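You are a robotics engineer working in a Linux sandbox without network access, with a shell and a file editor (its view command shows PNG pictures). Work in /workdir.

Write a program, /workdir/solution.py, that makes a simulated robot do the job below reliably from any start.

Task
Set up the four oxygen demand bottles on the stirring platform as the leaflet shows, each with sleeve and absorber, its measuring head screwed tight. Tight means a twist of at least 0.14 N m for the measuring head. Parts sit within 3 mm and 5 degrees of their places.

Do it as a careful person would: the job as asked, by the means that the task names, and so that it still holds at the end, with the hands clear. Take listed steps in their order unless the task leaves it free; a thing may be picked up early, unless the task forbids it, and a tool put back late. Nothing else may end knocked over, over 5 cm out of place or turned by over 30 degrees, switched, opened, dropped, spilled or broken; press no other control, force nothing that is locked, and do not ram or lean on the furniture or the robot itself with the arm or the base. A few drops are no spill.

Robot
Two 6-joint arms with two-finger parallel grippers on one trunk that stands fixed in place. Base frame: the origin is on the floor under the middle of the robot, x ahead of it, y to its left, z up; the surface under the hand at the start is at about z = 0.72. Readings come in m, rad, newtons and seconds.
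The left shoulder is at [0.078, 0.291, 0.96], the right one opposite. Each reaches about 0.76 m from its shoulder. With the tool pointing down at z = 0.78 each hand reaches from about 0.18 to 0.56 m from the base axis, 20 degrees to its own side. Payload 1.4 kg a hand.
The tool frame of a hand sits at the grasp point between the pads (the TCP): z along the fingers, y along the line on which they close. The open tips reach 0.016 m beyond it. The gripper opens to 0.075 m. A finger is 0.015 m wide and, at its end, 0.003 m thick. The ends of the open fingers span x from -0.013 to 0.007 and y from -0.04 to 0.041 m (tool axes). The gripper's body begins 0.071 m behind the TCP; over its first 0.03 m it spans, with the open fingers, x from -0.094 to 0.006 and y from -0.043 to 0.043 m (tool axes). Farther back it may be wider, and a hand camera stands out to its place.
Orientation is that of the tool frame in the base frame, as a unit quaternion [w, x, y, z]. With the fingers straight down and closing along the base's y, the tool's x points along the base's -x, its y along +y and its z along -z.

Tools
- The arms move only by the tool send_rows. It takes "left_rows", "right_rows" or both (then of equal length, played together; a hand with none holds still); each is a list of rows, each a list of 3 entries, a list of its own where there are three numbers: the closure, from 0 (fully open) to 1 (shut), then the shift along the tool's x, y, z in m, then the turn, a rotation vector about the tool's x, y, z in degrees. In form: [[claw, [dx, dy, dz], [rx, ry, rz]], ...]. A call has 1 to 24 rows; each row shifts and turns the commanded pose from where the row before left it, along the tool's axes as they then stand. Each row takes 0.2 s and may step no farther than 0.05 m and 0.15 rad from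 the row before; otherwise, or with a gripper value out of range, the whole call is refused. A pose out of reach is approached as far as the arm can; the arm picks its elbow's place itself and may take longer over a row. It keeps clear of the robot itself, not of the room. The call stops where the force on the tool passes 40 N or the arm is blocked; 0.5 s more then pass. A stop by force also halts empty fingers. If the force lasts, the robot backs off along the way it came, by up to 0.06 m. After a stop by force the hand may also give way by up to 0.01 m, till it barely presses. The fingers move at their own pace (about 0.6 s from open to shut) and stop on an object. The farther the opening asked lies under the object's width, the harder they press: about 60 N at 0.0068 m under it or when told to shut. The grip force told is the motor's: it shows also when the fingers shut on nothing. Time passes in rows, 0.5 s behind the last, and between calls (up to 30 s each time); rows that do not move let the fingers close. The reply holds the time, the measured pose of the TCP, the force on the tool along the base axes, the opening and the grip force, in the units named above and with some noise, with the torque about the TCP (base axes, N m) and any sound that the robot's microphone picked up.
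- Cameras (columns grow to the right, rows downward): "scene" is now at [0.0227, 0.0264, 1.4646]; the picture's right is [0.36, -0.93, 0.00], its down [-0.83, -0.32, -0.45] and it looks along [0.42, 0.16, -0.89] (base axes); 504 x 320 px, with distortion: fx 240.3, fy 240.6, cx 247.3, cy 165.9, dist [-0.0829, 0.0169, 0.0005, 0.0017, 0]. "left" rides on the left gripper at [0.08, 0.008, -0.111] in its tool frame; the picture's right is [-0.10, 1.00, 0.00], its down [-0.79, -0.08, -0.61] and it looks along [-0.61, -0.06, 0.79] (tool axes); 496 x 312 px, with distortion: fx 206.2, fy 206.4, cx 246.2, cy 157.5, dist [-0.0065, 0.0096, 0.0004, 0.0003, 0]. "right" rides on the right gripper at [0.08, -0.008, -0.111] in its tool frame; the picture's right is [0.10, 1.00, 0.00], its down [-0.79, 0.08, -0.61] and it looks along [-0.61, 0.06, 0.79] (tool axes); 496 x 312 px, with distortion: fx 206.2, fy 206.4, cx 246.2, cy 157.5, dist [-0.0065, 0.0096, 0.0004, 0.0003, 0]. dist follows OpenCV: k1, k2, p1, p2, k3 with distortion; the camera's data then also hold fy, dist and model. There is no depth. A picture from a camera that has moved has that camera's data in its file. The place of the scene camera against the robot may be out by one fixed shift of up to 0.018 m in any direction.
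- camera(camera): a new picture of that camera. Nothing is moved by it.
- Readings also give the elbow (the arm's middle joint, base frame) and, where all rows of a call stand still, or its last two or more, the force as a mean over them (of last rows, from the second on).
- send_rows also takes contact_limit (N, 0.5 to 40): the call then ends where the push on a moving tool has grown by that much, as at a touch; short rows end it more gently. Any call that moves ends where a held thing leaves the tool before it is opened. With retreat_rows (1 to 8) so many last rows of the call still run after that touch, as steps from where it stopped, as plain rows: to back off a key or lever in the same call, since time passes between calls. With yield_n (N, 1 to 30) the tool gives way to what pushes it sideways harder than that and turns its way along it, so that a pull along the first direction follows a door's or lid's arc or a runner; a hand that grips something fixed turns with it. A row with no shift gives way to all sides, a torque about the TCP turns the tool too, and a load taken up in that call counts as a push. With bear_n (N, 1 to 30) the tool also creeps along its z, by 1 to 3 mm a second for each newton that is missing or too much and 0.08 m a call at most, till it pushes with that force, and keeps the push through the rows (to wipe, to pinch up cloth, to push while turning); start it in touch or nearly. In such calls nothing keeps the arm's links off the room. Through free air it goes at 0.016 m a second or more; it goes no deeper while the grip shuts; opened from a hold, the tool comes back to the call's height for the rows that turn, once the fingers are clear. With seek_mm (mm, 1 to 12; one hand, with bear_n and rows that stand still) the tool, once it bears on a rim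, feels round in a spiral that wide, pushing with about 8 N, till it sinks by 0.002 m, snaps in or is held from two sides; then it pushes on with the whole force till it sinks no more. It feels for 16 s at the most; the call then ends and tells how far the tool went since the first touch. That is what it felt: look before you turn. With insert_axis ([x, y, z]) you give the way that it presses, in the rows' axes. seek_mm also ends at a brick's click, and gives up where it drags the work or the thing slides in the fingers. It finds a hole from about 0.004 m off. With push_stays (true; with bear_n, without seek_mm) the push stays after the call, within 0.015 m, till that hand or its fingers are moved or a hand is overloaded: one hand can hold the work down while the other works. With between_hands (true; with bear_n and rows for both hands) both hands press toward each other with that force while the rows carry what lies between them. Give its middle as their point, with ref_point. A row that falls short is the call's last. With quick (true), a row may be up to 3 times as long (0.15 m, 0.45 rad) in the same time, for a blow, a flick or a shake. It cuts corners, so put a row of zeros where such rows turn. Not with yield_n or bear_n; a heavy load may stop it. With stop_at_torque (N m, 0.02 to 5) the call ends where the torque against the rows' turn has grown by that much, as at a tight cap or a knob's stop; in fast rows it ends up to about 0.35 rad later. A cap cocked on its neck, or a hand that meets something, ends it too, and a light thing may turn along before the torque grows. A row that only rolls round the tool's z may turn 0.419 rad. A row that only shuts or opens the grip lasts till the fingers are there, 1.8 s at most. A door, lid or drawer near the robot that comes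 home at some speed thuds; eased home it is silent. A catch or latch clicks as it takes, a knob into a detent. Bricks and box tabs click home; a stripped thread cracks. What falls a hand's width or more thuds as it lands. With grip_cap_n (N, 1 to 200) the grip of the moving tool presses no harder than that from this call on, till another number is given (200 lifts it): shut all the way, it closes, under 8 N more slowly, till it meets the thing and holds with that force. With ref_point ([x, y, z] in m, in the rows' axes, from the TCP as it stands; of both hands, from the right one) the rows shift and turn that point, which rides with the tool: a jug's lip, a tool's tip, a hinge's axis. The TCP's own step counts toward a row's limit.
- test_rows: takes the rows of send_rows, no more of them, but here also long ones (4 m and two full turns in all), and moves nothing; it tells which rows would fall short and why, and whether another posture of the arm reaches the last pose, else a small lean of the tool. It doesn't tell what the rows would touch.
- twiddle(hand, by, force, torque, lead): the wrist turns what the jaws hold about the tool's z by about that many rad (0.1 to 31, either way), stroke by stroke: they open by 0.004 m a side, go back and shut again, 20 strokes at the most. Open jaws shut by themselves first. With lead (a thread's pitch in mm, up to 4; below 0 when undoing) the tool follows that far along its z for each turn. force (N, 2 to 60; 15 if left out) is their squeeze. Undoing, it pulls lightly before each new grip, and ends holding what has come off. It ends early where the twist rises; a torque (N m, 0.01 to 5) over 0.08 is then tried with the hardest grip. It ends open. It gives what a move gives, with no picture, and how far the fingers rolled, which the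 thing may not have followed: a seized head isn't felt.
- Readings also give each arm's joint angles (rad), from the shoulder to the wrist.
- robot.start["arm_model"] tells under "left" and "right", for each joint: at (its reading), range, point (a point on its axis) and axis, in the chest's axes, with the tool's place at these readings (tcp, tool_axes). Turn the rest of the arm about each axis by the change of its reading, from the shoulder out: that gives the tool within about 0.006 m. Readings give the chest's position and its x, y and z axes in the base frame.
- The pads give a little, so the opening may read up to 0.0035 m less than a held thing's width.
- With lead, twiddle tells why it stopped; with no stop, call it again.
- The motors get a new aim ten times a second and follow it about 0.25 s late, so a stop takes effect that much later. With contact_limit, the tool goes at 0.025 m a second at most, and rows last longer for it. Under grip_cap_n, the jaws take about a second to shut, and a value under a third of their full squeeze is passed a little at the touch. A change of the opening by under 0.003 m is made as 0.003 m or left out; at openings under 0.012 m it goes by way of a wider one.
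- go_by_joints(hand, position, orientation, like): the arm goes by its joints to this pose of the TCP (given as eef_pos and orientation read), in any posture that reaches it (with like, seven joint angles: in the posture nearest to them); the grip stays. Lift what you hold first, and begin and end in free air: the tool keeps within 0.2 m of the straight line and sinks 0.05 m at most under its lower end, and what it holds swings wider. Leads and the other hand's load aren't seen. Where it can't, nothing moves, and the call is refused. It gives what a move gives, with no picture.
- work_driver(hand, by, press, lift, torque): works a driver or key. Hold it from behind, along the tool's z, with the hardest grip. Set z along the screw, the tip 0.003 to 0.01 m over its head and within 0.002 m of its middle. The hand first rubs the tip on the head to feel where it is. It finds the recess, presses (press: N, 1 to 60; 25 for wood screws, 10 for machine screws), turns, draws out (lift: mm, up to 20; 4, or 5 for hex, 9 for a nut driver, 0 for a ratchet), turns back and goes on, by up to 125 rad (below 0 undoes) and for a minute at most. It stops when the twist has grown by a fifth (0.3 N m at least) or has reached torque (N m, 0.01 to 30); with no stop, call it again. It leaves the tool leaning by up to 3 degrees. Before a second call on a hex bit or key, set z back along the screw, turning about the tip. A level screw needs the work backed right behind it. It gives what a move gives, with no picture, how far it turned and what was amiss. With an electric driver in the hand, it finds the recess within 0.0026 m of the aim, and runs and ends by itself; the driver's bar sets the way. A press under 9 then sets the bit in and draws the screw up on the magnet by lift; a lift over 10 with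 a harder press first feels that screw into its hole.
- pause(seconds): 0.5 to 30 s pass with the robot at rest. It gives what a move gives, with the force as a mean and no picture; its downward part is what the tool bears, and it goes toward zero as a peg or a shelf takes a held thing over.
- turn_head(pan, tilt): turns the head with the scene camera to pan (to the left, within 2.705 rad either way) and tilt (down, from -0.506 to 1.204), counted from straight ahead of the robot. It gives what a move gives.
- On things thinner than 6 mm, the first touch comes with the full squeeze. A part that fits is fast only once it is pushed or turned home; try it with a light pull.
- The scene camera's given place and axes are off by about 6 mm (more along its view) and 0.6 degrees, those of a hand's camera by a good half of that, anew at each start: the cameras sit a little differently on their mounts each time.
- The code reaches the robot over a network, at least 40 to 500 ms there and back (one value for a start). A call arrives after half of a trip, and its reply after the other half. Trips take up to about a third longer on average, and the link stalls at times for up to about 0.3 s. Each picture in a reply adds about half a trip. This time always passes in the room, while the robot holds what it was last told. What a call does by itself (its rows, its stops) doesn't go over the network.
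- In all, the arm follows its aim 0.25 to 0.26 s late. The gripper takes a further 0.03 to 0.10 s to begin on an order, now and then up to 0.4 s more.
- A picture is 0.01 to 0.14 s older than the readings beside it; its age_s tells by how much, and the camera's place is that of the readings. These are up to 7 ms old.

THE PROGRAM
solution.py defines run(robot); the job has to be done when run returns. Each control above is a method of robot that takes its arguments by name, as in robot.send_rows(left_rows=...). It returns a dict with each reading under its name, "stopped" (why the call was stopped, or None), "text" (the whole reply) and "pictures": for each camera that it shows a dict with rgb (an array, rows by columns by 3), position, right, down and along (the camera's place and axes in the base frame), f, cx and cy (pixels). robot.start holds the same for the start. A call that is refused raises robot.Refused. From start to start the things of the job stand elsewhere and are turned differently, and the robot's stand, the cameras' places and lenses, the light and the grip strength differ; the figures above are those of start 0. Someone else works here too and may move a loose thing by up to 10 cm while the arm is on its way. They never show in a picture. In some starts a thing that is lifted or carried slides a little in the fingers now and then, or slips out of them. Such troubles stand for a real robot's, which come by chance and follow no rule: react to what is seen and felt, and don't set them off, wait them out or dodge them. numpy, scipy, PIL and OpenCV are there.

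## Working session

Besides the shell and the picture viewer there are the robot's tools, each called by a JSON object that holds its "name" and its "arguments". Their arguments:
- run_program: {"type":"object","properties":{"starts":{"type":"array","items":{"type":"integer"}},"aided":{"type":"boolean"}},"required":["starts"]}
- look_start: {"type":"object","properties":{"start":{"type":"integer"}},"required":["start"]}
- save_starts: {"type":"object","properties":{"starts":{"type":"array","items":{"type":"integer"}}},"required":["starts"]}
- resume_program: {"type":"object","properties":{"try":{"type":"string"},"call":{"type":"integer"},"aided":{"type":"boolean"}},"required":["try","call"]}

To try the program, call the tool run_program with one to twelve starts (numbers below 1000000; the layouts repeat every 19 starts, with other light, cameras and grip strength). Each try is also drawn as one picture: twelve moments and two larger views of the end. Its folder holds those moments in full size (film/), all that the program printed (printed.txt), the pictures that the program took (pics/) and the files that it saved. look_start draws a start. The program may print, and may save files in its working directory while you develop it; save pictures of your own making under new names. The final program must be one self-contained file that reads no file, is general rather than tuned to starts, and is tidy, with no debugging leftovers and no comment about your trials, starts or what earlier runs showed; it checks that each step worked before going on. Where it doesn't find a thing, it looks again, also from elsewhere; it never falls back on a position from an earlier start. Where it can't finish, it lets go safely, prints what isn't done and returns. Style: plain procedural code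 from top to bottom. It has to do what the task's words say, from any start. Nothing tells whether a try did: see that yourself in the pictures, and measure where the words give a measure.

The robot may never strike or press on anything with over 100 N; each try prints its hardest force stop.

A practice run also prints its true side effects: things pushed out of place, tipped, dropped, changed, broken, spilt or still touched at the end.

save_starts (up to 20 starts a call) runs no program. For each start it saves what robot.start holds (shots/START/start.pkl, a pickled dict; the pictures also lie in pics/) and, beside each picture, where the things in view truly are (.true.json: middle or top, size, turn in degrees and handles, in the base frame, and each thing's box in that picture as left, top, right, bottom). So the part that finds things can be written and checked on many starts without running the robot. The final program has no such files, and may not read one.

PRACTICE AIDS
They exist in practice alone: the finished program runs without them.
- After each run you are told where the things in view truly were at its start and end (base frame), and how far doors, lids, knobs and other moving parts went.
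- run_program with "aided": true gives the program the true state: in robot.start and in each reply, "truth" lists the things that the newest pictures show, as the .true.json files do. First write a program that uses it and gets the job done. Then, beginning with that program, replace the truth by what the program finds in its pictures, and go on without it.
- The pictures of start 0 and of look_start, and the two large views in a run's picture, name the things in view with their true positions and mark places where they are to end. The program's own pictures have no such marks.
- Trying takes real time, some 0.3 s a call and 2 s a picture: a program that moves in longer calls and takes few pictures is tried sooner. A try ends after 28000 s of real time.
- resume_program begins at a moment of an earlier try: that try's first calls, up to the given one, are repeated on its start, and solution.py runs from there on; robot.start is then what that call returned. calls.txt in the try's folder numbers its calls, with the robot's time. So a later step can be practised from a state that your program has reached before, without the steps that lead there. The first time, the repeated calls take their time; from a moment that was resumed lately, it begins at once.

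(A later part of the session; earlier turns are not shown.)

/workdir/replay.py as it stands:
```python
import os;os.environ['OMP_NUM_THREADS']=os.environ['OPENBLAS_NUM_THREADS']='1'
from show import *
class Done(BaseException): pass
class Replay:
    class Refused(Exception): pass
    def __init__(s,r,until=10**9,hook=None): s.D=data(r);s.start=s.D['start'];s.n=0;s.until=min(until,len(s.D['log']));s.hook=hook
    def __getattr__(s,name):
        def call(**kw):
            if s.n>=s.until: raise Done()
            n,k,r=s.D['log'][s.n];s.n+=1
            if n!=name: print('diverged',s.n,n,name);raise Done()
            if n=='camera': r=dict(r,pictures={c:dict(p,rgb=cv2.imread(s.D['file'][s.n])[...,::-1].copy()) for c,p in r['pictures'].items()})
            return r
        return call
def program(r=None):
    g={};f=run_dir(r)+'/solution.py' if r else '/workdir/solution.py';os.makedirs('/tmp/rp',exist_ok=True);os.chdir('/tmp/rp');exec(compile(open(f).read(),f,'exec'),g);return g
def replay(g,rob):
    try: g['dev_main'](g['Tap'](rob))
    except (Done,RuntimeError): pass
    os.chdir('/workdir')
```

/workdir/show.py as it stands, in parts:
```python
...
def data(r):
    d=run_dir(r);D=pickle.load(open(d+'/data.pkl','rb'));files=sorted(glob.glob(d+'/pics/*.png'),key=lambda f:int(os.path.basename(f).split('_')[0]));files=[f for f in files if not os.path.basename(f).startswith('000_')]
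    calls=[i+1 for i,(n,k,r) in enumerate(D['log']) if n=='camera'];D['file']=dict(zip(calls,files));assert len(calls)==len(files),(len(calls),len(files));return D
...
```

View /workdir/v/x.png

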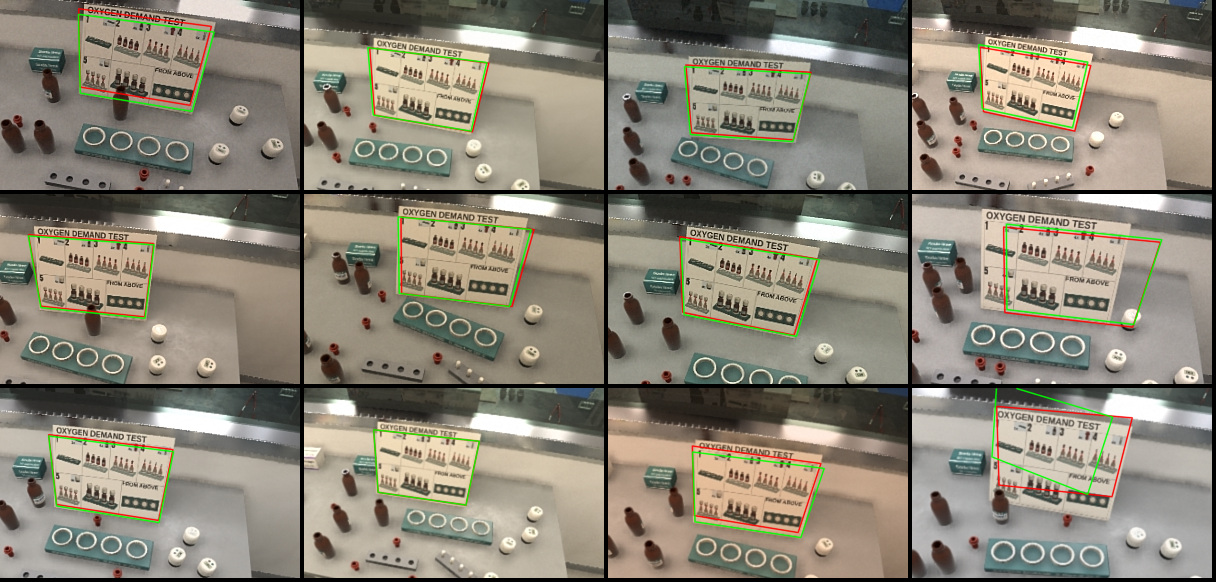

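```bash
cd /workdir; cat > t34.py <<'E'
from replay import *
ims=[]
for r in ('028_start1995','028_start2002'):
    g=program();D=data(r);n=min(D['marks']);S=pickle.loads(D['marks'][n]);g['belief'].update(S['belief']);g['arms'].update(S['arms']);g['things'][:]=S['things'];g['job'].update(S['job'])
    p=D['log'][5][2]['pictures']['scene'];v=g['new_view']('scene',dict(p,rgb=cv2.imread(D['file'][6])[...,::-1].copy()))
    T=[x for n,k,q in D['log'] for x in q.get('truth') or [] if 'oxygen demand leaflet' in x['name']][0];print(T)
    pl=[x for x in D['start']['truth'] if 'platform' in x['name']][0];off=(g['platform']()[0]-pl['centre'])*[1,1,0]
    im=cv2.resize(cv2.imread(D['file'][6]),None,fx=4,fy=4,interpolation=cv2.INTER_CUBIC);a=g['heading'](np.radians(T['yaw']+180));w=g['heading'](np.radians(T['yaw']+90));c=np.r_[T['centre'][:2],.72]+off
    P=[c+a*s*.21+w*d+g['UP']*z for s,d,z in((-1,0,.265),(-1,-.0965,0),(1,-.0965,0),(1,0,.265))]
    cv2.polylines(im,[np.int32((g['pixels'](v,np.array(P))+.5)*64)],True,(0,255,0),1,cv2.LINE_AA,4);u=np.int32(g['pixels'](v,c+[0,0,.1])*4)
    ims.append(im[max(u[1]-260,0):u[1]+260,u[0]-300:u[0]+300])
cv2.imwrite('/workdir/v/x.png',hs(ims))
E
python3 t34.py
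```

```text
{'name': 'oxygen demand leaflet', 'centre': [0.796, 0.151, 0.853], 'size': [0.42, 0.193, 0.265], 'yaw': -94.0, 'tilt': 0, 'foot_top_z': [0.72, 0.985]}
{'name': 'oxygen demand leaflet', 'centre': [0.728, 0.179, 0.853], 'size': [0.42, 0.193, 0.265], 'yaw': -89.0, 'tilt': 0, 'foot_top_z': [0.72, 0.985]}
```

View /workdir/v/x.png

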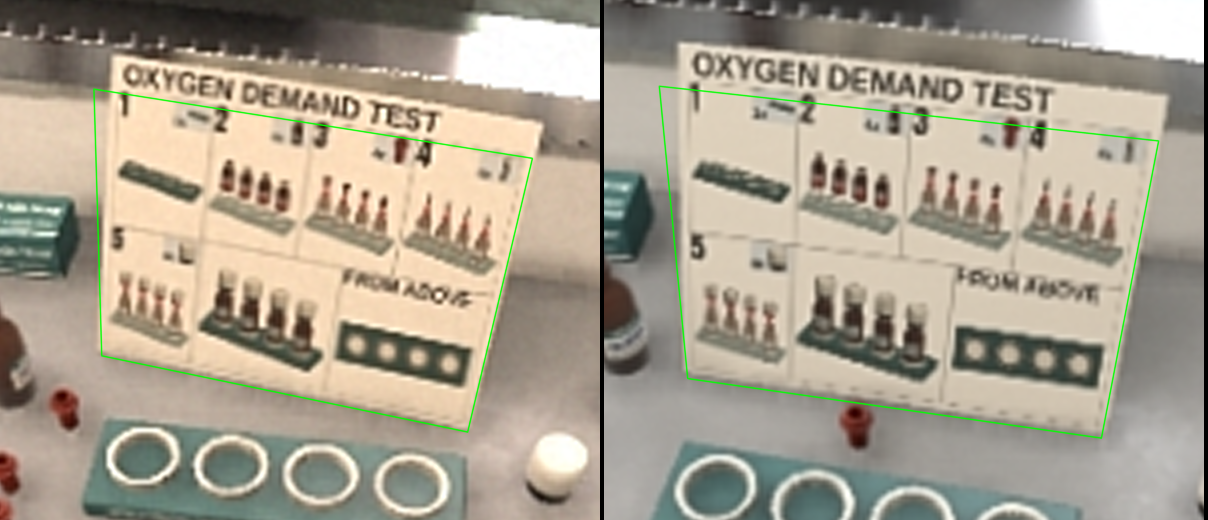

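```bash
cd /workdir && wc -l src/*.py && cat src/a_head.py src/b_belief.py src/c_vision.py
```

```text
  208 src/a_head.py
  133 src/b_belief.py
  573 src/c_vision.py
  182 src/d_motion.py
  220 src/e_plan.py
   90 src/f_survey.py
  338 src/g_handle.py
   25 src/h_run.py
 1769 total
"""Set up four oxygen demand bottles on the stirring platform.

The parts are found in the pictures by colour and outline. One Kalman filter holds their places
together with the errors of the arms and cameras, and every picture refines it. Following the
leaflet, the bottles go into the rings, the sleeves into the necks and the absorbers into the
sleeves; then each head is run down its thread and tightened while the other hand holds the bottle.
"""
import itertools

import cv2
import numpy as np
from scipy.linalg import block_diag
from scipy.spatial.transform import Rotation

UP = np.array([0.0, 0.0, 1.0])
TABLE = 0.72
SIDE = {'left': 1.0, 'right': -1.0}
OTHER = {'left': 'right', 'right': 'left'}

# Every part is round. Profiles are (radius, height) in mm, from the foot up the outside.
PROFILE = {kind: np.array(points) / 1000 for kind, points in {
    'ring': [[29, 0], [35.1, 0], [35.1, 14], [30.7, 14], [29, 0]],
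    'head': [[0, 0], [22.4, 0], [23.65, 1], [23.65, 17], [25.85, 17.1], [25.9, 49.8], [23, 54],
             [0, 54]],
    'sleeve': [[0, 0], [6.9, 0], [9.7, 4.5], [9.7, 34.1], [15.1, 34.1], [15.1, 37], [10.9, 37],
               [10.9, 46], [7.8, 46], [6.5, 45], [6.5, 4], [0, 4]],
    'bottle': [[0, 0], [24.6, 0], [26.8, 1.9], [26.8, 82.4], [24.2, 91], [19.3, 99], [14.7, 104.5],
               [14.9, 112.5], [15.5, 113], [15.5, 122], [14.7, 125], [11.5, 125], [11.5, 100],
               [0, 100]],
    'absorber': [[0, 0], [5.93, 0], [5.93, 49.5], [5.5, 50], [0, 50]],
}.items()}
CREASES = {'ring': [1, 2, 3], 'head': [4], 'sleeve': [8], 'bottle': [11], 'absorber': []}
STRIPES = {'absorber': np.arange(0.008, 0.033, 0.004)}
SOFTNESS = {'ring': 0.0002, 'head': 0.0002, 'sleeve': 0.0002, 'bottle': 0.0005, 'absorber': 0.0001}
RADIUS = {kind: profile[:, 0].max() for kind, profile in PROFILE.items()}
HEIGHT = {kind: profile[:, 1].max() for kind, profile in PROFILE.items()}
LEVEL = {'ring': TABLE + 0.028, 'head': TABLE, 'sleeve': TABLE, 'bottle': TABLE,
         'absorber': TABLE + 0.007}

# How a part is held: the closures before and in the grip, the greatest squeeze, the opening that it
# then reads, its weight, and how far above the grip the hand is clear of it.
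GRIP = {kind: dict(zip(('claw', 'shut', 'squeeze', 'width', 'weight', 'hover'), values))
        for kind, values in {'bottle': (0.0, 1.0, 40, 0.055, 2.5, 0.08),
                             'sleeve': (0.3, 0.8, 200, 0.015, 0.0, 0.035),
                             'absorber': (0.5, 1.0, 10, 0.011, 0.0, 0.035),
                             'head': (0.0, 1.0, 40, 0.051, 0.6, 0.05)}.items()}

# What a part goes onto; the height of its foot over that thing's foot when it is clear of it, at
# its rim, to be let go and at rest; and how far from the middle it may be lowered.
FIT = {kind: dict(zip(('on', 'clear', 'rim', 'let go', 'rest', 'aside'), values)) for kind, values in {
    'bottle': ('ring', 0.014, 0.014, -0.002, 0.0, 0.0013),
    'sleeve': ('bottle', 0.125, 0.125, 0.09, 0.091, 0.0012),
    'absorber': ('sleeve', 0.046, 0.046, 0.011, 0.004, 0.0007),
    'head': ('bottle', 0.145, 0.128, 0.116, 0.119, 0.001)}.items()}
SCREWED_HEIGHT, THREAD_TURN, THREAD_LEAD = 0.111, 4 * np.pi, 0.004 / (2 * np.pi)

# The arms, in joint angles from the shoulder to the wrist.
LOWEST = np.array([-1.7, -1.4, 0.48, -1.47, 0.25, -1.95])
HIGHEST = np.array([2.0, 1.9, 2.85, 1.47, 2.9, 1.95])
STIFFNESS = np.array([80.0, 80.0, 80.0, 10.0, 10.0, 10.0])
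FRICTION = np.radians([0.2, 0.55, 0.27, 0.2, 0.2, 0.2])
PLAY = np.radians([0.17, 0.08, 0.08, 0.12, 0.12, 0.12])
FULL_OPENING = 0.075

# A finger's outline as its camera sees it: x, distance outward from the pad, z (tool axes).
FINGER = np.array([[6.7, 18.4, -39.3], [6.7, 11.4, -22.3], [6.7, 7, -11.4], [6.7, 2.46, 14.9],
                   [6.7, 0, 15.6], [-4.1, 0, 16.7], [-17.9, 0, 1.7], [-44.5, 0, -40.3]]) / 1000

# Balls that cover the hand: x, y, z, radius. Those of a finger count y from its pad.
FINGER_BALLS = np.array([
    [1, 1.5, 13, 3], [3, 3, 2, 4], [-9, 3, 2, 4], [2, 5, -11, 6], [-17, 5, -11, 6], [0, 8, -24, 8],
    [-24, 7, -24, 8], [-4, 11, -39, 11], [-20, 11, -39, 11], [-34, 11, -39, 11], [-6, 12, -56, 13],
    [-28, 12, -56, 13], [-50, 12, -58, 13], [-76, 12, -62, 12]]) / 1000
PALM_BALLS = np.array(
    [[x, y, -76, 13] for x in (-5, -31, -57, -83) for y in (-32, 0, 32)]
    + [[-44, 0, z, 31] for z in (-105, -135, -166, -190)]
    + [[-82, 0, -92, 18], [-90, 0, -166, 36], [-108, 0, -166, 34], [83, 0, -117, 17]]
    + [[x, 0, -120, 8] for x in (5, 25, 45, 62)]) / 1000

# Obstacles are upright rounded boxes: x, y, heading, half length, half width, rounding, top.
CHEST = [0.0, 0.0, 0.0, 0.155, 0.43, 0.0, 0.86]
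BODY = [[0.0, 0.0, 0.0, 0.155, 0.43, 0.015, 0.875], [0.0, 0.0, 0.0, 0.0, 0.0, 0.07, 1.5],
        [0.06, 0.3, 0.0, 0.0, 0.0, 0.075, 1.02], [0.06, -0.3, 0.0, 0.0, 0.0, 0.075, 1.02]]

job = {}
belief = {}
arms = {}
things = []


# ---------------------------------------------------------------- geometry

def rotation(vector):
    return cv2.Rodrigues(np.array(vector, float))[0]


def unit(vectors):
    return vectors / (np.linalg.norm(vectors, axis=-1, keepdims=True) + 1e-12)


def ramp(value, zero, one):
    return np.clip((value - zero) / (one - zero), 0, 1).astype(np.float32)


def heading(angle):
    return np.stack([np.cos(angle), np.sin(angle), np.zeros_like(angle)], -1)


def bearing(start, end):
    return np.arctan2(end[..., 1] - start[..., 1], end[..., 0] - start[..., 0])


def distance(a, b):
    return np.hypot(a[..., 0] - b[..., 0], a[..., 1] - b[..., 1])


def shoulder(hand):
    return np.array([0.06, 0.3 * SIDE[hand], 0.96])


def tool(azimuth, tilt):
    """Tool axes with a level closing line; the fingers lean from straight down toward azimuth."""
    azimuth, tilt = np.broadcast_arrays(azimuth, tilt)
    out, cos, sin = heading(azimuth), np.cos(tilt)[..., None], np.sin(tilt)[..., None]
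    return np.stack([-out * cos - UP * sin, np.cross(UP, out), out * sin - UP * cos], -1)


def azimuth_and_tilt(axes):
    azimuth = np.arctan2(-axes[0, 1], axes[1, 1])
    return azimuth, np.arctan2(axes[:, 2] @ heading(azimuth), -axes[2, 2])


def forward(hand, q):
    """The TCP, the tool axes and the Jacobian at these joint angles."""
    side = SIDE[hand]
    steps = [(0, 0, 0), (0.02, 0, 0), (0, 0, 0.264), (0.245, 0, 0.06), (0.074, 0, 0), (0, 0, 0)]
    hinges = np.array([(0, 0, -side), (0, 1, 0), (0, 1, 0), (0, 1, 0), (0, 0, side), (-side, 0, 0)])
    point, axes, pivots, spins = shoulder(hand), np.eye(3), [], []
    for step, hinge, angle in zip(steps, hinges, q - np.radians([0, 0, 90, 0, 90, 0])):
        point = point + axes @ step
        pivots.append(point)
        spins.append(axes @ hinge)
        axes = axes @ rotation(hinge * angle)
    axes = axes @ rotation([0, np.pi / 2, 0])
    point = point + axes @ [0.044, 0, 0.1663]
    return point, axes, np.hstack([np.cross(spins, point - np.array(pivots)), spins]).T


def inverse(hand, point, axes):
    """Joint angles with the elbow up, for one pose or arrays of poses; a far pose is drawn in."""
    wrist = point - 0.1663 * axes[..., 2] - 0.044 * axes[..., 0] - shoulder(hand)
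    swing = np.arctan2(wrist[..., 1], wrist[..., 0])
    out, across = heading(swing), heading(swing + np.pi / 2)
    x, z = [((axes[..., k] * out).sum(-1), (axes[..., k] * across).sum(-1), axes[..., 2, k])
            for k in (0, 2)]
    pitch = np.arctan2(z[0], z[2]) % (2 * np.pi) - np.pi / 2
    yaw, cos, sin = np.arcsin(np.clip(z[1], -1, 1)), np.cos(pitch), np.sin(pitch)
    roll = np.arctan2(np.cos(yaw) * x[1] + np.sin(yaw) * (sin * x[2] - cos * x[0]),
                      -sin * x[0] - cos * x[2])
    reach = np.hypot(wrist[..., 0], wrist[..., 1]) - 0.02 - 0.074 * cos
    rise = wrist[..., 2] + 0.074 * sin
    upper, fore, crank = 0.264, np.hypot(0.245, 0.06), np.arctan2(0.06, 0.245)
    bend = np.arccos(np.clip((reach ** 2 + rise ** 2 - upper ** 2 - fore ** 2) / (2 * upper * fore),
                             -1, np.cos(LOWEST[2] - crank)))
    lift = np.arctan2(reach, rise) - np.arctan2(fore * np.sin(bend), upper + fore * np.cos(bend))
    elbow = bend + crank
    return np.stack([-SIDE[hand] * swing, lift, elbow, pitch - lift - elbow + np.pi / 2,
                     np.pi / 2 + SIDE[hand] * yaw, -SIDE[hand] * roll], -1)


def joint_margin(q):
    return np.minimum(q - LOWEST, HIGHEST - q).min(-1)


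def arm_balls(hand, point, axes, opening):
    """Centres and radii of the balls of the fingers, then of the palm, then of the forearm."""
    finger = FINGER_BALLS + [0, opening / 2, 0, 0]
    local = np.vstack([finger, finger * [1, -1, 1, 1], PALM_BALLS])
    q = inverse(hand, point, axes)
    out, lift, fore = heading(-SIDE[hand] * q[..., 0]), q[..., 1:2], q[..., 1:2] + q[..., 2:3]
    elbow = shoulder(hand) + out * (0.02 + 0.264 * np.sin(lift)) + UP * 0.264 * np.cos(lift)
    root = elbow + 0.06 * (UP * np.sin(fore) - out * np.cos(fore))
    along = out * np.sin(fore) + UP * np.cos(fore)
    forearm = np.stack([elbow] + [root + along * d for d in (0.06, 0.12, 0.18, 0.245)], -2)
    centres = point[..., None, :] + local[:, :3] @ np.swapaxes(axes, -1, -2)
    return np.concatenate([centres, forearm], -2), np.r_[local[:, 3], .06, .045, .04, .04, .045]


def box_gap(centres, radii, boxes):
    """The least distance of each set of balls from the boxes."""
    x, y, angle, length, width, rounding, top = np.reshape(boxes, (-1, 7)).T
    dx, dy = centres[..., 0:1] - x, centres[..., 1:2] - y
    along = np.abs(dx * np.cos(angle) + dy * np.sin(angle)) - length
    across = np.abs(dy * np.cos(angle) - dx * np.sin(angle)) - width
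    aside = np.hypot(np.maximum(along, 0), np.maximum(across, 0)) - rounding
    above = centres[..., 2:3] - top
    gap = np.hypot(np.maximum(aside, 0), np.maximum(above, 0))
    gap += np.minimum(np.maximum(aside, above), 0)
    return (gap.min(-1, initial=1.0) - radii).min(-1)


def ball_gap(centres, radii, other_centres, other_radii):
    """The least distance of each set of balls from one other set."""
    squares = ((centres ** 2).sum(-1)[..., None] + (other_centres ** 2).sum(-1)
               - 2 * centres @ other_centres.T)
    return (np.sqrt(np.maximum(squares, 0)) - radii[:, None] - other_radii).min((-1, -2))


# ---------------------------------------------------------------- what the robot believes

def new_unknowns(mean, sigma):
    """Add numbers to the filter and return where they sit in it."""
    at = len(belief['mean']) + np.arange(len(mean))
    belief['mean'] = np.r_[belief['mean'], mean]
    belief['cov'] = block_diag(belief['cov'], np.diag(np.square(sigma)))
    return at


def loosen(at, sigma):
    belief['cov'][at, at] += np.square(sigma)


def restate(at, mean, sigma, slopes=None):
    """Replace some numbers; they follow the other unknowns by their slopes, give or take sigma."""
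    slopes = np.zeros((len(at), len(belief['mean']))) if slopes is None else slopes
    link = slopes @ belief['cov']
    belief['mean'][at] = mean
    belief['cov'][at, :], belief['cov'][:, at] = link, link.T
    belief['cov'][np.ix_(at, at)] = link @ slopes.T + np.diag(np.square(sigma))


def begin_belief():
    """An arm's errors are 6 joint offsets, 6 that change as it moves, and shifts of tool and base."""
    belief.update(mean=np.zeros(0), cov=np.zeros((0, 0)))
    belief['scene'] = new_unknowns(np.zeros(6), [0.008] * 3 + [0.01] * 3)
    for hand in SIDE:
        sigma = np.r_[np.radians([0.5, 0.5, 0.5, 3, 3, 3]), PLAY, [0.003] * 3, 0.005, 0.005, 0.003]
        arms[hand] = {'at': new_unknowns(np.zeros(18), sigma), 'claw': 0.0, 'load': 0.0,
                      'borne': 0.0, 'bias': np.zeros(6), 'parked': False}


def take_readings(reply):
    """Store the arms' readings; the farther an arm has moved, the less is known of its play."""
    for hand, arm in arms.items():
        q = np.delete(reply[hand + '_joint angles'], 2)
        point, _, jacobian = forward(hand, q)
        lever = jacobian[:3]
        q += lever.T @ np.linalg.solve(lever @ lever.T + 0.01 * np.eye(3),
                                       reply[hand + '_eef_pos'] - point)
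        moved = np.maximum(np.abs(q - arm.get('q', q)) - 0.001, 0)
        kept = np.exp(-moved.sum() - moved / [0.01, 0.3, 0.3, 0.3, 0.3, 0.3])
        at = arm['at'][6:12]
        belief['mean'][at] *= kept
        belief['cov'][at, :] *= kept[:, None]
        belief['cov'][:, at] *= kept
        loosen(at, PLAY * np.sqrt(1 - kept ** 2))
        arm.update(q=q, opening=reply[hand + '_opening'], squeeze=reply[hand + '_grasp_force'],
                   twist=reply[hand + '_wrist_torque'][2])


def sag(hand, q, weight):
    """By how much the joints' aim must lead for the hand to carry this weight."""
    return forward(hand, q)[2][2] * weight / STIFFNESS if weight else np.zeros(6)


def joint_errors(hand):
    """True joint angles less those read, with the bending under the load."""
    arm = arms[hand]
    errors = belief['mean'][arm['at']]
    return errors[:6] + errors[6:12] - 0.18 * sag(hand, arm['q'], arm['borne'])


def true_pose(hand, q):
    """The true TCP, tool axes and Jacobian at these readings."""
    point, axes, jacobian = forward(hand, q + joint_errors(hand))
    errors = belief['mean'][arms[hand]['at']]
    return point + axes @ errors[12:15] + errors[15:], axes, jacobian


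def hand_frame(hand):
    """The true TCP and tool axes, and how they shift and turn with each unknown of the filter."""
    point, axes, jacobian = true_pose(hand, arms[hand]['q'])
    slopes = np.zeros((6, len(belief['mean'])))
    slopes[:, arms[hand]['at']] = np.hstack([jacobian, jacobian, np.eye(6, 3) @ axes, np.eye(6, 3)])
    return point, axes, slopes


def joints_for(hand, point, axes):
    """The readings at which the hand truly has this pose."""
    errors = belief['mean'][arms[hand]['at']]
    return inverse(hand, point - axes @ errors[12:15] - errors[15:], axes) - joint_errors(hand)


def carried(slopes, lever):
    """The slopes of a frame, taken at a point that rides with it."""
    return np.vstack([slopes[:3] + np.cross(slopes[3:].T, lever).T, slopes[3:]])


def thing_frame(thing):
    """A thing's foot, its axes and their slopes; a held thing's numbers count from the hand."""
    x = belief['mean'][thing['at']]
    if thing['hand']:
        point, axes, slopes = hand_frame(thing['hand'])
        axes = axes @ arms[thing['hand']]['grip']
    else:
        point, axes, slopes = np.zeros(3), np.eye(3), np.zeros((6, len(belief['mean'])))
    slopes = carried(slopes, axes @ x[:3])
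    slopes[:3, thing['at'][:3]] = axes
    slopes[3:, thing['at'][3:]] = axes[:, :2]
    return point + axes @ x[:3], axes @ rotation([x[3], x[4], 0]), slopes


def looseness(thing):
    """The covariance by which a thing may shift: on its base, or sliding and pitching in the grip."""
< truncated lines 325-628 >
...aps'][shape['kind']], (0, 0), blur)
            uv = project(view, (shape['points'] - eye - tried[:, None, :3]) @ turned)
            step = shape['normals'] * blur * (0.8 if shape['kind'] in ('ring', 'absorber') else 1.5)
            contrast = sample(colour, uv - step) - sample(colour, uv + step)
            merit += (contrast * sample(view['free'], uv + step)).sum(1) / np.sqrt(len(step))
        best = tried[np.argsort(-merit)[:40]]
    belief['mean'] += belief['cov'] @ slopes.T @ np.linalg.solve(spread, best[0])


def colour_contrast(view, shape, uv):
    """How much more the inside of an outline at these pixels has its kind's colour than the outside."""
    step = shape['normals'] * max(1.3, 8 * SOFTNESS[shape['kind']] * shape['scale'])
    colour = view['maps'][shape['kind']]
    return (sample(colour, uv - step) - sample(colour, uv + step)).mean(-1)


def border_merit(view, shape, uv):
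    """How well an outline, put at each of several sets of pixels, lies on edges and on its colour."""
    inner, middle, outer = [sample(view['rgb'], uv + k * shape['normals']) for k in (-1.3, 0, 1.3)]
    dip = np.maximum(np.minimum(inner, outer) - middle, 0).sum(-1) * 2
    edge = np.where(shape['stripe'], dip, np.linalg.norm(inner - outer, axis=-1))
    merit = (edge / (edge + 30) * sample(view['free'], uv + 1.3 * shape['normals'])).mean(-1)
    white = shape['kind'] in ('head', 'absorber')
    return merit + 0.6 * ramp(shape['scale'] * white, 800, 500) * colour_contrast(view, shape, uv)


def best_start(view, shape, flow, spread):
    """The change of pose, within the spread, at which an outline fits best."""
    root = np.linalg.cholesky(spread)
    _, sizes, modes = np.linalg.svd((flow @ root).reshape(-1, 6) / np.sqrt(len(flow)), False)
    counts = np.minimum(3 * sizes[:3] + [1, 1, 0], [22, 22, 6]).astype(int)
    tried = np.array(list(itertools.product(*[range(-n, n + 1) for n in counts]))) / sizes[:3]
    tried = tried[(tried ** 2).sum(1) < 16]
    starts, some = tried @ modes[:3] @ root.T, slice(None, None, len(flow) // 70 + 1)
    merit = border_merit(view, dict(shape, normals=shape['normals'][some], stripe=shape['stripe'][some]),
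                         shape['uv'][some] + np.einsum('nik,sk->sni', flow[some], starts))
    return starts[np.argmax(merit - 0.012 * (tried ** 2).sum(1))]


def fit_score(view, shape, uv, support):
    return support + np.clip(colour_contrast(view, shape, uv), 0, 0.2)


def measure(view, thing):
    """Fit a thing's outline in the view and update the filter; return how well the outline fits."""
    view['eye'], view['axes'], camera_slopes = camera_frame(view)
    shape = outline(view, thing)
    if not shape:
        return None
    points, uv = shape['points'], shape['uv']
    place, _, slopes = thing_frame(thing)
    slopes = slopes - carried(camera_slopes, place - view['eye'])
    spread = slopes @ belief['cov'] @ slopes.T
    wide = spread + slopes[:, thing['at']] @ looseness(thing) @ slopes[:, thing['at']].T + 1e-10 * np.eye(6)
    moves = [np.broadcast_to(axis, points.shape) for axis in np.eye(3)]
    moves += [np.cross(axis, points - place) for axis in np.eye(3)]
    flow = np.stack([pixels(view, points + 1e-5 * move) - uv for move in moves], -1) / 1e-5

    # Besides the pose, the whole outline may be a little shifted, swollen or skewed.
    blur = 0.3 + shape['scale'] * SOFTNESS[thing['kind']]
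    flaws = np.dstack([np.broadcast_to(np.eye(2), (len(uv), 2, 2)),
                       shape['normals'] * ~shape['stripe'][:, None],
                       np.kron((uv - uv.mean(0))[:, None], np.eye(2))])
    flaw_cov = np.diag([0.15 + blur / 3] * 2 + [blur] + [0.004] * 4) ** 2
    start = np.r_[best_start(view, shape, flow, wide), np.zeros(7)]
    x, information, pull, support = fit_edges(view, shape, np.dstack([flow, flaws]),
                                              block_diag(wide, flaw_cov), start, max(blur, 0.5))
    mix = information[:6, 6:] @ np.linalg.inv(information[6:, 6:] + np.linalg.inv(flaw_cov))
    information, pull = information[:6, :6] - mix @ information[6:, :6], pull[:6] - mix @ pull[6:]

    gain = np.linalg.inv(np.eye(6) + information @ spread)
    surprise = pull @ x[:6] - pull @ spread @ gain @ pull
    fit = dict(shape, uv=uv + flow @ x[:6], surprise=surprise)
    fit['score'] = fit_score(view, shape, fit['uv'], support)
    fit['seen'] = fit['score'] > 0.62 and (surprise < 16 or fit['score'] > 0.7 and shape['share'] > 0.5)
    if fit['seen'] and surprise >= 16:
        unsettle(thing)
        gain = np.linalg.inv(np.eye(6) + information @ wide)
    if fit['seen']:
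        link = belief['cov'] @ slopes.T
        belief['mean'] += link @ gain @ pull
        belief['cov'] -= link @ gain @ information @ link.T
        belief['cov'] = (belief['cov'] + belief['cov'].T) / 2
    return fit


def digest(view):
    """Update the filter with all that a fresh view shows: first what stands, then what is held."""
    before = belief['mean'].copy(), belief['cov'].copy()
    view['balls'] = [arm_balls(hand, *hand_frame(hand)[:2], arms[hand]['opening'])
                     for hand in SIDE if hand != view['camera']]
    view['bodies'] = [(thing, body_frame(thing)) for thing in things]
    align(view)
    for thing in sorted(things, key=lambda t: (bool(t['hand']), list(PROFILE).index(t['kind']))):
        view['fits'][id(thing)] = measure(view, thing)
    seen = [fit['seen'] for fit in view['fits'].values() if fit]
    view['trusted'] = sum(seen) >= 0.4 * len(seen)
    if not view['trusted']:
        belief['mean'], belief['cov'] = before
    for thing in things if view['trusted'] else []:
        fit = view['fits'][id(thing)]
        if fit and fit['seen']:
            thing['missed'] = 0
        elif fit and fit['share'] > 0.6 and len(fit['uv']) > 20:
            thing['missed'] += 1
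    view['eye'], view['axes'], _ = camera_frame(view)
    return view


def photograph(camera):
    return new_view(camera, job['robot'].camera(camera=camera)['pictures'][camera])


def look(camera):
    return digest(photograph(camera))


def shows(view, thing):
    fit = view['fits'].get(id(thing))
    return bool(view['trusted'] and fit and fit['seen'])


def shown(marks, cameras):
    """Look with each of the cameras; whether any of these things shows in any picture."""
    views = [look(camera) for camera in cameras]
    return any(shows(view, thing) for view in views for thing in marks)


# ---------------------------------------------------------------- finding things

def stencil(kind):
    """Spots (toward the eye, sideways, up) that show a standing thing, and spots just beside it."""
    radius, height = RADIUS[kind], HEIGHT[kind]
    circle = heading(np.arange(12) * np.pi / 6)
    if kind == 'ring':
        return circle * 0.033 + UP * height, np.vstack([circle * 0.014, circle[3::6] * 0.044])
    if kind == 'absorber':
        return circle[::3] * 0.002 + UP * 0.048, circle[2:11] * [0.018, 0.012, 0] + UP * 0.048
    levels = np.linspace(0.55 if kind == 'head' else 0.15, 0.9, 4) * height
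    widths = {'bottle': [0.017, 0.017, 0.017, 0.007], 'sleeve': [0.005, 0.005, 0.007, 0.008],
              'head': [0.018] * 4}[kind]
    inside = [[w * (k == 0), k * w, z] for z, w in zip(levels, widths) for k in (-1, 0, 1)]
    outside = [[0, k * (radius + 0.007), z] for z in levels for k in (-1, 1)]
    outside += [[sign * (radius + 0.01), k * radius / 2, z] for k in (-1, 1)
                for sign, z in ((1, 0), (-1, height))]
    return np.array(inside), np.array(outside)


def unexplained(view):
    """A mask of the pixels that show neither the robot's own hand nor a thing already known."""
    mask = view['free'].copy()
    circle = heading(np.arange(12) * np.pi / 6)
    for thing in things:
        place, profile = foot(thing), PROFILE[thing['kind']]
        if (place - view['eye']) @ view['axes'][:, 2] > 0.05:
            rims = circle[:, None] * (profile[:, :1] + 0.002) + UP * profile[:, 1:]
            blank_out(mask, pixels(view, place + rims))
    return mask


def likeness(views, kind, places):
    """How much the views together look as if a thing of this kind stood at each place."""
    sums = np.zeros((2, 2, len(places)))
    for view in views:
        toward = heading(bearing(places, view['eye']))[:, None]
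        mask = unexplained(view) * 1.0
        usable = ~hidden_by_robot(view, places + UP * HEIGHT[kind] / 2)
        for spots, total in zip(stencil(kind), sums):
            uv = pixels(view, places[:, None] + toward * spots[:, :1]
                        + np.cross(UP, toward) * spots[:, 1:2] + UP * spots[:, 2:])
            weights = sample(mask, uv) * usable[:, None]
            total += [(weights * sample(view['maps'][kind], uv)).mean(1), weights.mean(1)]
    inside = sums[0, 0] / (sums[0, 1] + 0.15)
    outside = (sums[1, 0] + 0.1) / (sums[1, 1] + 0.15)
    return inside - outside


def add_thing(kind, place):
    """Enter a new thing; its place is as far out as the scene camera's pose is."""
    at = new_unknowns(np.zeros(5), np.zeros(5))
    eye, _, slopes = camera_frame(job['overview'])
    ray = place - eye
    slopes = (np.eye(5, 3) - np.outer(np.r_[ray, 0, 0], UP) / ray[2]) @ carried(slopes, ray)[:3]
    restate(at, np.r_[place, 0, 0], [0.005, 0.005, 0.0002, 0.001, 0.001], slopes)
    things.append({'kind': kind, 'at': at, 'hand': None, 'on': None, 'missed': 0})
    return things[-1]


def forget(thing):
    """Strike a thing off the map, and whatever sits on it."""
    for other in [other for other in things if other['on'] is thing]:
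        forget(other)
    things[:] = [other for other in things if other is not thing]


def confirmed(views, thing):
    """Whether most of the views that have a newly found thing in sight show its outline."""
    scores = []
    for view in views:
        shape = outline(view, thing)
        if shape and shape['share'] > 0.5:
            shifts = np.broadcast_to(np.eye(2), (len(shape['uv']), 2, 2))
            shift, _, _, support = fit_edges(view, shape, shifts, 2 * np.eye(2), np.zeros(2))
            scores.append(fit_score(view, shape, shape['uv'] + shift, support))
    job.setdefault('scores', []).append((thing['kind'], foot(thing).copy(), scores))
    return np.median(scores or [0]) > 0.58


def detect(views, kind, least):
    """Add the best candidates for the things of this kind that are still missing."""
    for view in views:
        view['eye'], view['axes'], _ = camera_frame(view)
    step = 0.0025 if kind == 'absorber' else 0.005
    x, y = np.meshgrid(np.arange(0.08, 0.86, step), np.arange(-0.6, 0.85, step))
    places = np.stack([x.ravel(), y.ravel(), np.full(x.size, LEVEL[kind])], 1)
    places = places[np.minimum(*[distance(places, shoulder(hand)) for hand in SIDE]) < 0.79]
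    hint = sum(sample(cv2.dilate(view['maps'][kind] * view['free'], np.ones((21, 21))),
                      pixels(view, places + UP * HEIGHT[kind] * 0.8)) for view in views)
    places = places[hint > 0.6]
    for _ in range(20):
        places = places[box_gap(places[:, None], 0.8 * RADIUS[kind], obstacles((), False)) > 0]
        if len(every(kind)) == 4 or not len(places):
            return
        merit = likeness(views, kind, places)
        places, merit = places[merit > least / 2], merit[merit > least / 2]
        if kind == 'absorber':
            rivals = np.vstack([places] + [foot(thing) for thing in loose(kind)])
            in_row = np.abs(distance(places[:, None], rivals) - 0.042) < 0.003
            merit = (2 * merit + (in_row * np.r_[merit, [0.8] * len(loose(kind))]).max(1, initial=0)) / 3
        if merit.max(initial=0) < least:
            return
        doubt = sum(0.1 * (distance(places, place) < 0.02) for place, *_ in job['failed'][kind])
        thing = add_thing(kind, places[np.argmax(merit - doubt)])
        near = distance(places, foot(thing)) < 2.2 * RADIUS[kind]
        moves = places[near] - foot(thing)
        shapes = [(view, outline(view, thing)) for view in views]
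        borders = [border_merit(view, shape, pixels(view, shape['points'] + moves[:, None]))
                   for view, shape in shapes if shape]
        merit = merit[near] + 2 * sum(borders) / max(len(borders), 1)
        belief['mean'][thing['at'][:3]] += moves[merit.argmax()]
        if not confirmed(views, thing):
            places = places[~near | (distance(places, foot(thing)) > 0.03)]
            forget(thing)


def platform():
    """The middle of the row of rings and its heading, which points to the robot's left."""
    places = np.array([foot(ring) for ring in every('ring')])
    along = np.linalg.svd(places - places.mean(0))[2][0]
    return places.mean(0), np.arctan2(along[1], along[0]) % np.pi


def find_leaflet(view):
    """The upright leaflet behind the platform, as boxes that the hands must keep out of."""
    middle, angle = platform()
    grid = np.meshgrid(np.arange(0.06, 0.45, 0.008), np.arange(-0.3, 0.3, 0.012),
                       np.arange(-0.45, 0.46, 0.075))
    back, side, turn = [values.ravel() for values in grid]
    places = (middle * [1, 1, 0] + UP * TABLE + np.outer(back, heading(angle - np.pi / 2))
              + np.outer(side, heading(angle)))
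    along, away = heading(angle + turn)[:, None], heading(angle + turn - np.pi / 2)[:, None]
    paper = cv2.morphologyEx(view['maps']['card'], cv2.MORPH_CLOSE, np.ones((5, 5)))
    row, rise = np.linspace(-0.195, 0.195, 9), (0.012, 0.04, 0.08)
    on = [(s, 0.012) for s in row] + [(s, z) for s in row[::8] for z in rise]
    off = [(s, -0.012) for s in row] + [(s * 1.15, z) for s in row[::8] for z in rise]
    merit = 0
    for sign, spots in ((1, on), (-1, off)):
        s, z = np.array(spots).T[..., None]
        points = places[:, None] + along * s + (UP + 0.3 * away) * z
        merit += sign * sample(paper, pixels(view, points)).mean(1)
    best = merit.argmax()
    if merit[best] < 0.3:
        return []
    return [[*(places[best] + away[best, 0] * (0.1 + lean))[:2], angle + turn[best], 0.21, 0.1, 0.0,
             TABLE + top] for lean, top in ((0.0, 0.1), (0.025, 0.19), (0.05, 0.28))]


def posts(kind, place):
    if kind == 'bottle':
        steps = [(0.028, 0.09), (0.022, 0.1), (0.016, 0.125)]
    else:
        steps = [(RADIUS[kind], HEIGHT[kind])]
    return [[place[0], place[1], 0, 0, 0, radius, place[2] + top] for radius, top in steps]


def obstacles(clear_at=(), with_robot=True):
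    """Boxes for the leaflet, the platform, the robot's body and what stands, but for some places."""
    boxes = job['leaflet'] + (BODY if with_robot else [])
    if len(every('ring')) == 4:
        middle, angle = platform()
        boxes = boxes + [[middle[0], middle[1], angle, 0.185, 0.055, 0.0, LEVEL['ring']]]
    for thing in things:
        if not thing['hand'] and all(distance(foot(thing), place) > 0.02 for place in clear_at):
            boxes = boxes + posts(thing['kind'], foot(thing))
    return boxes
```

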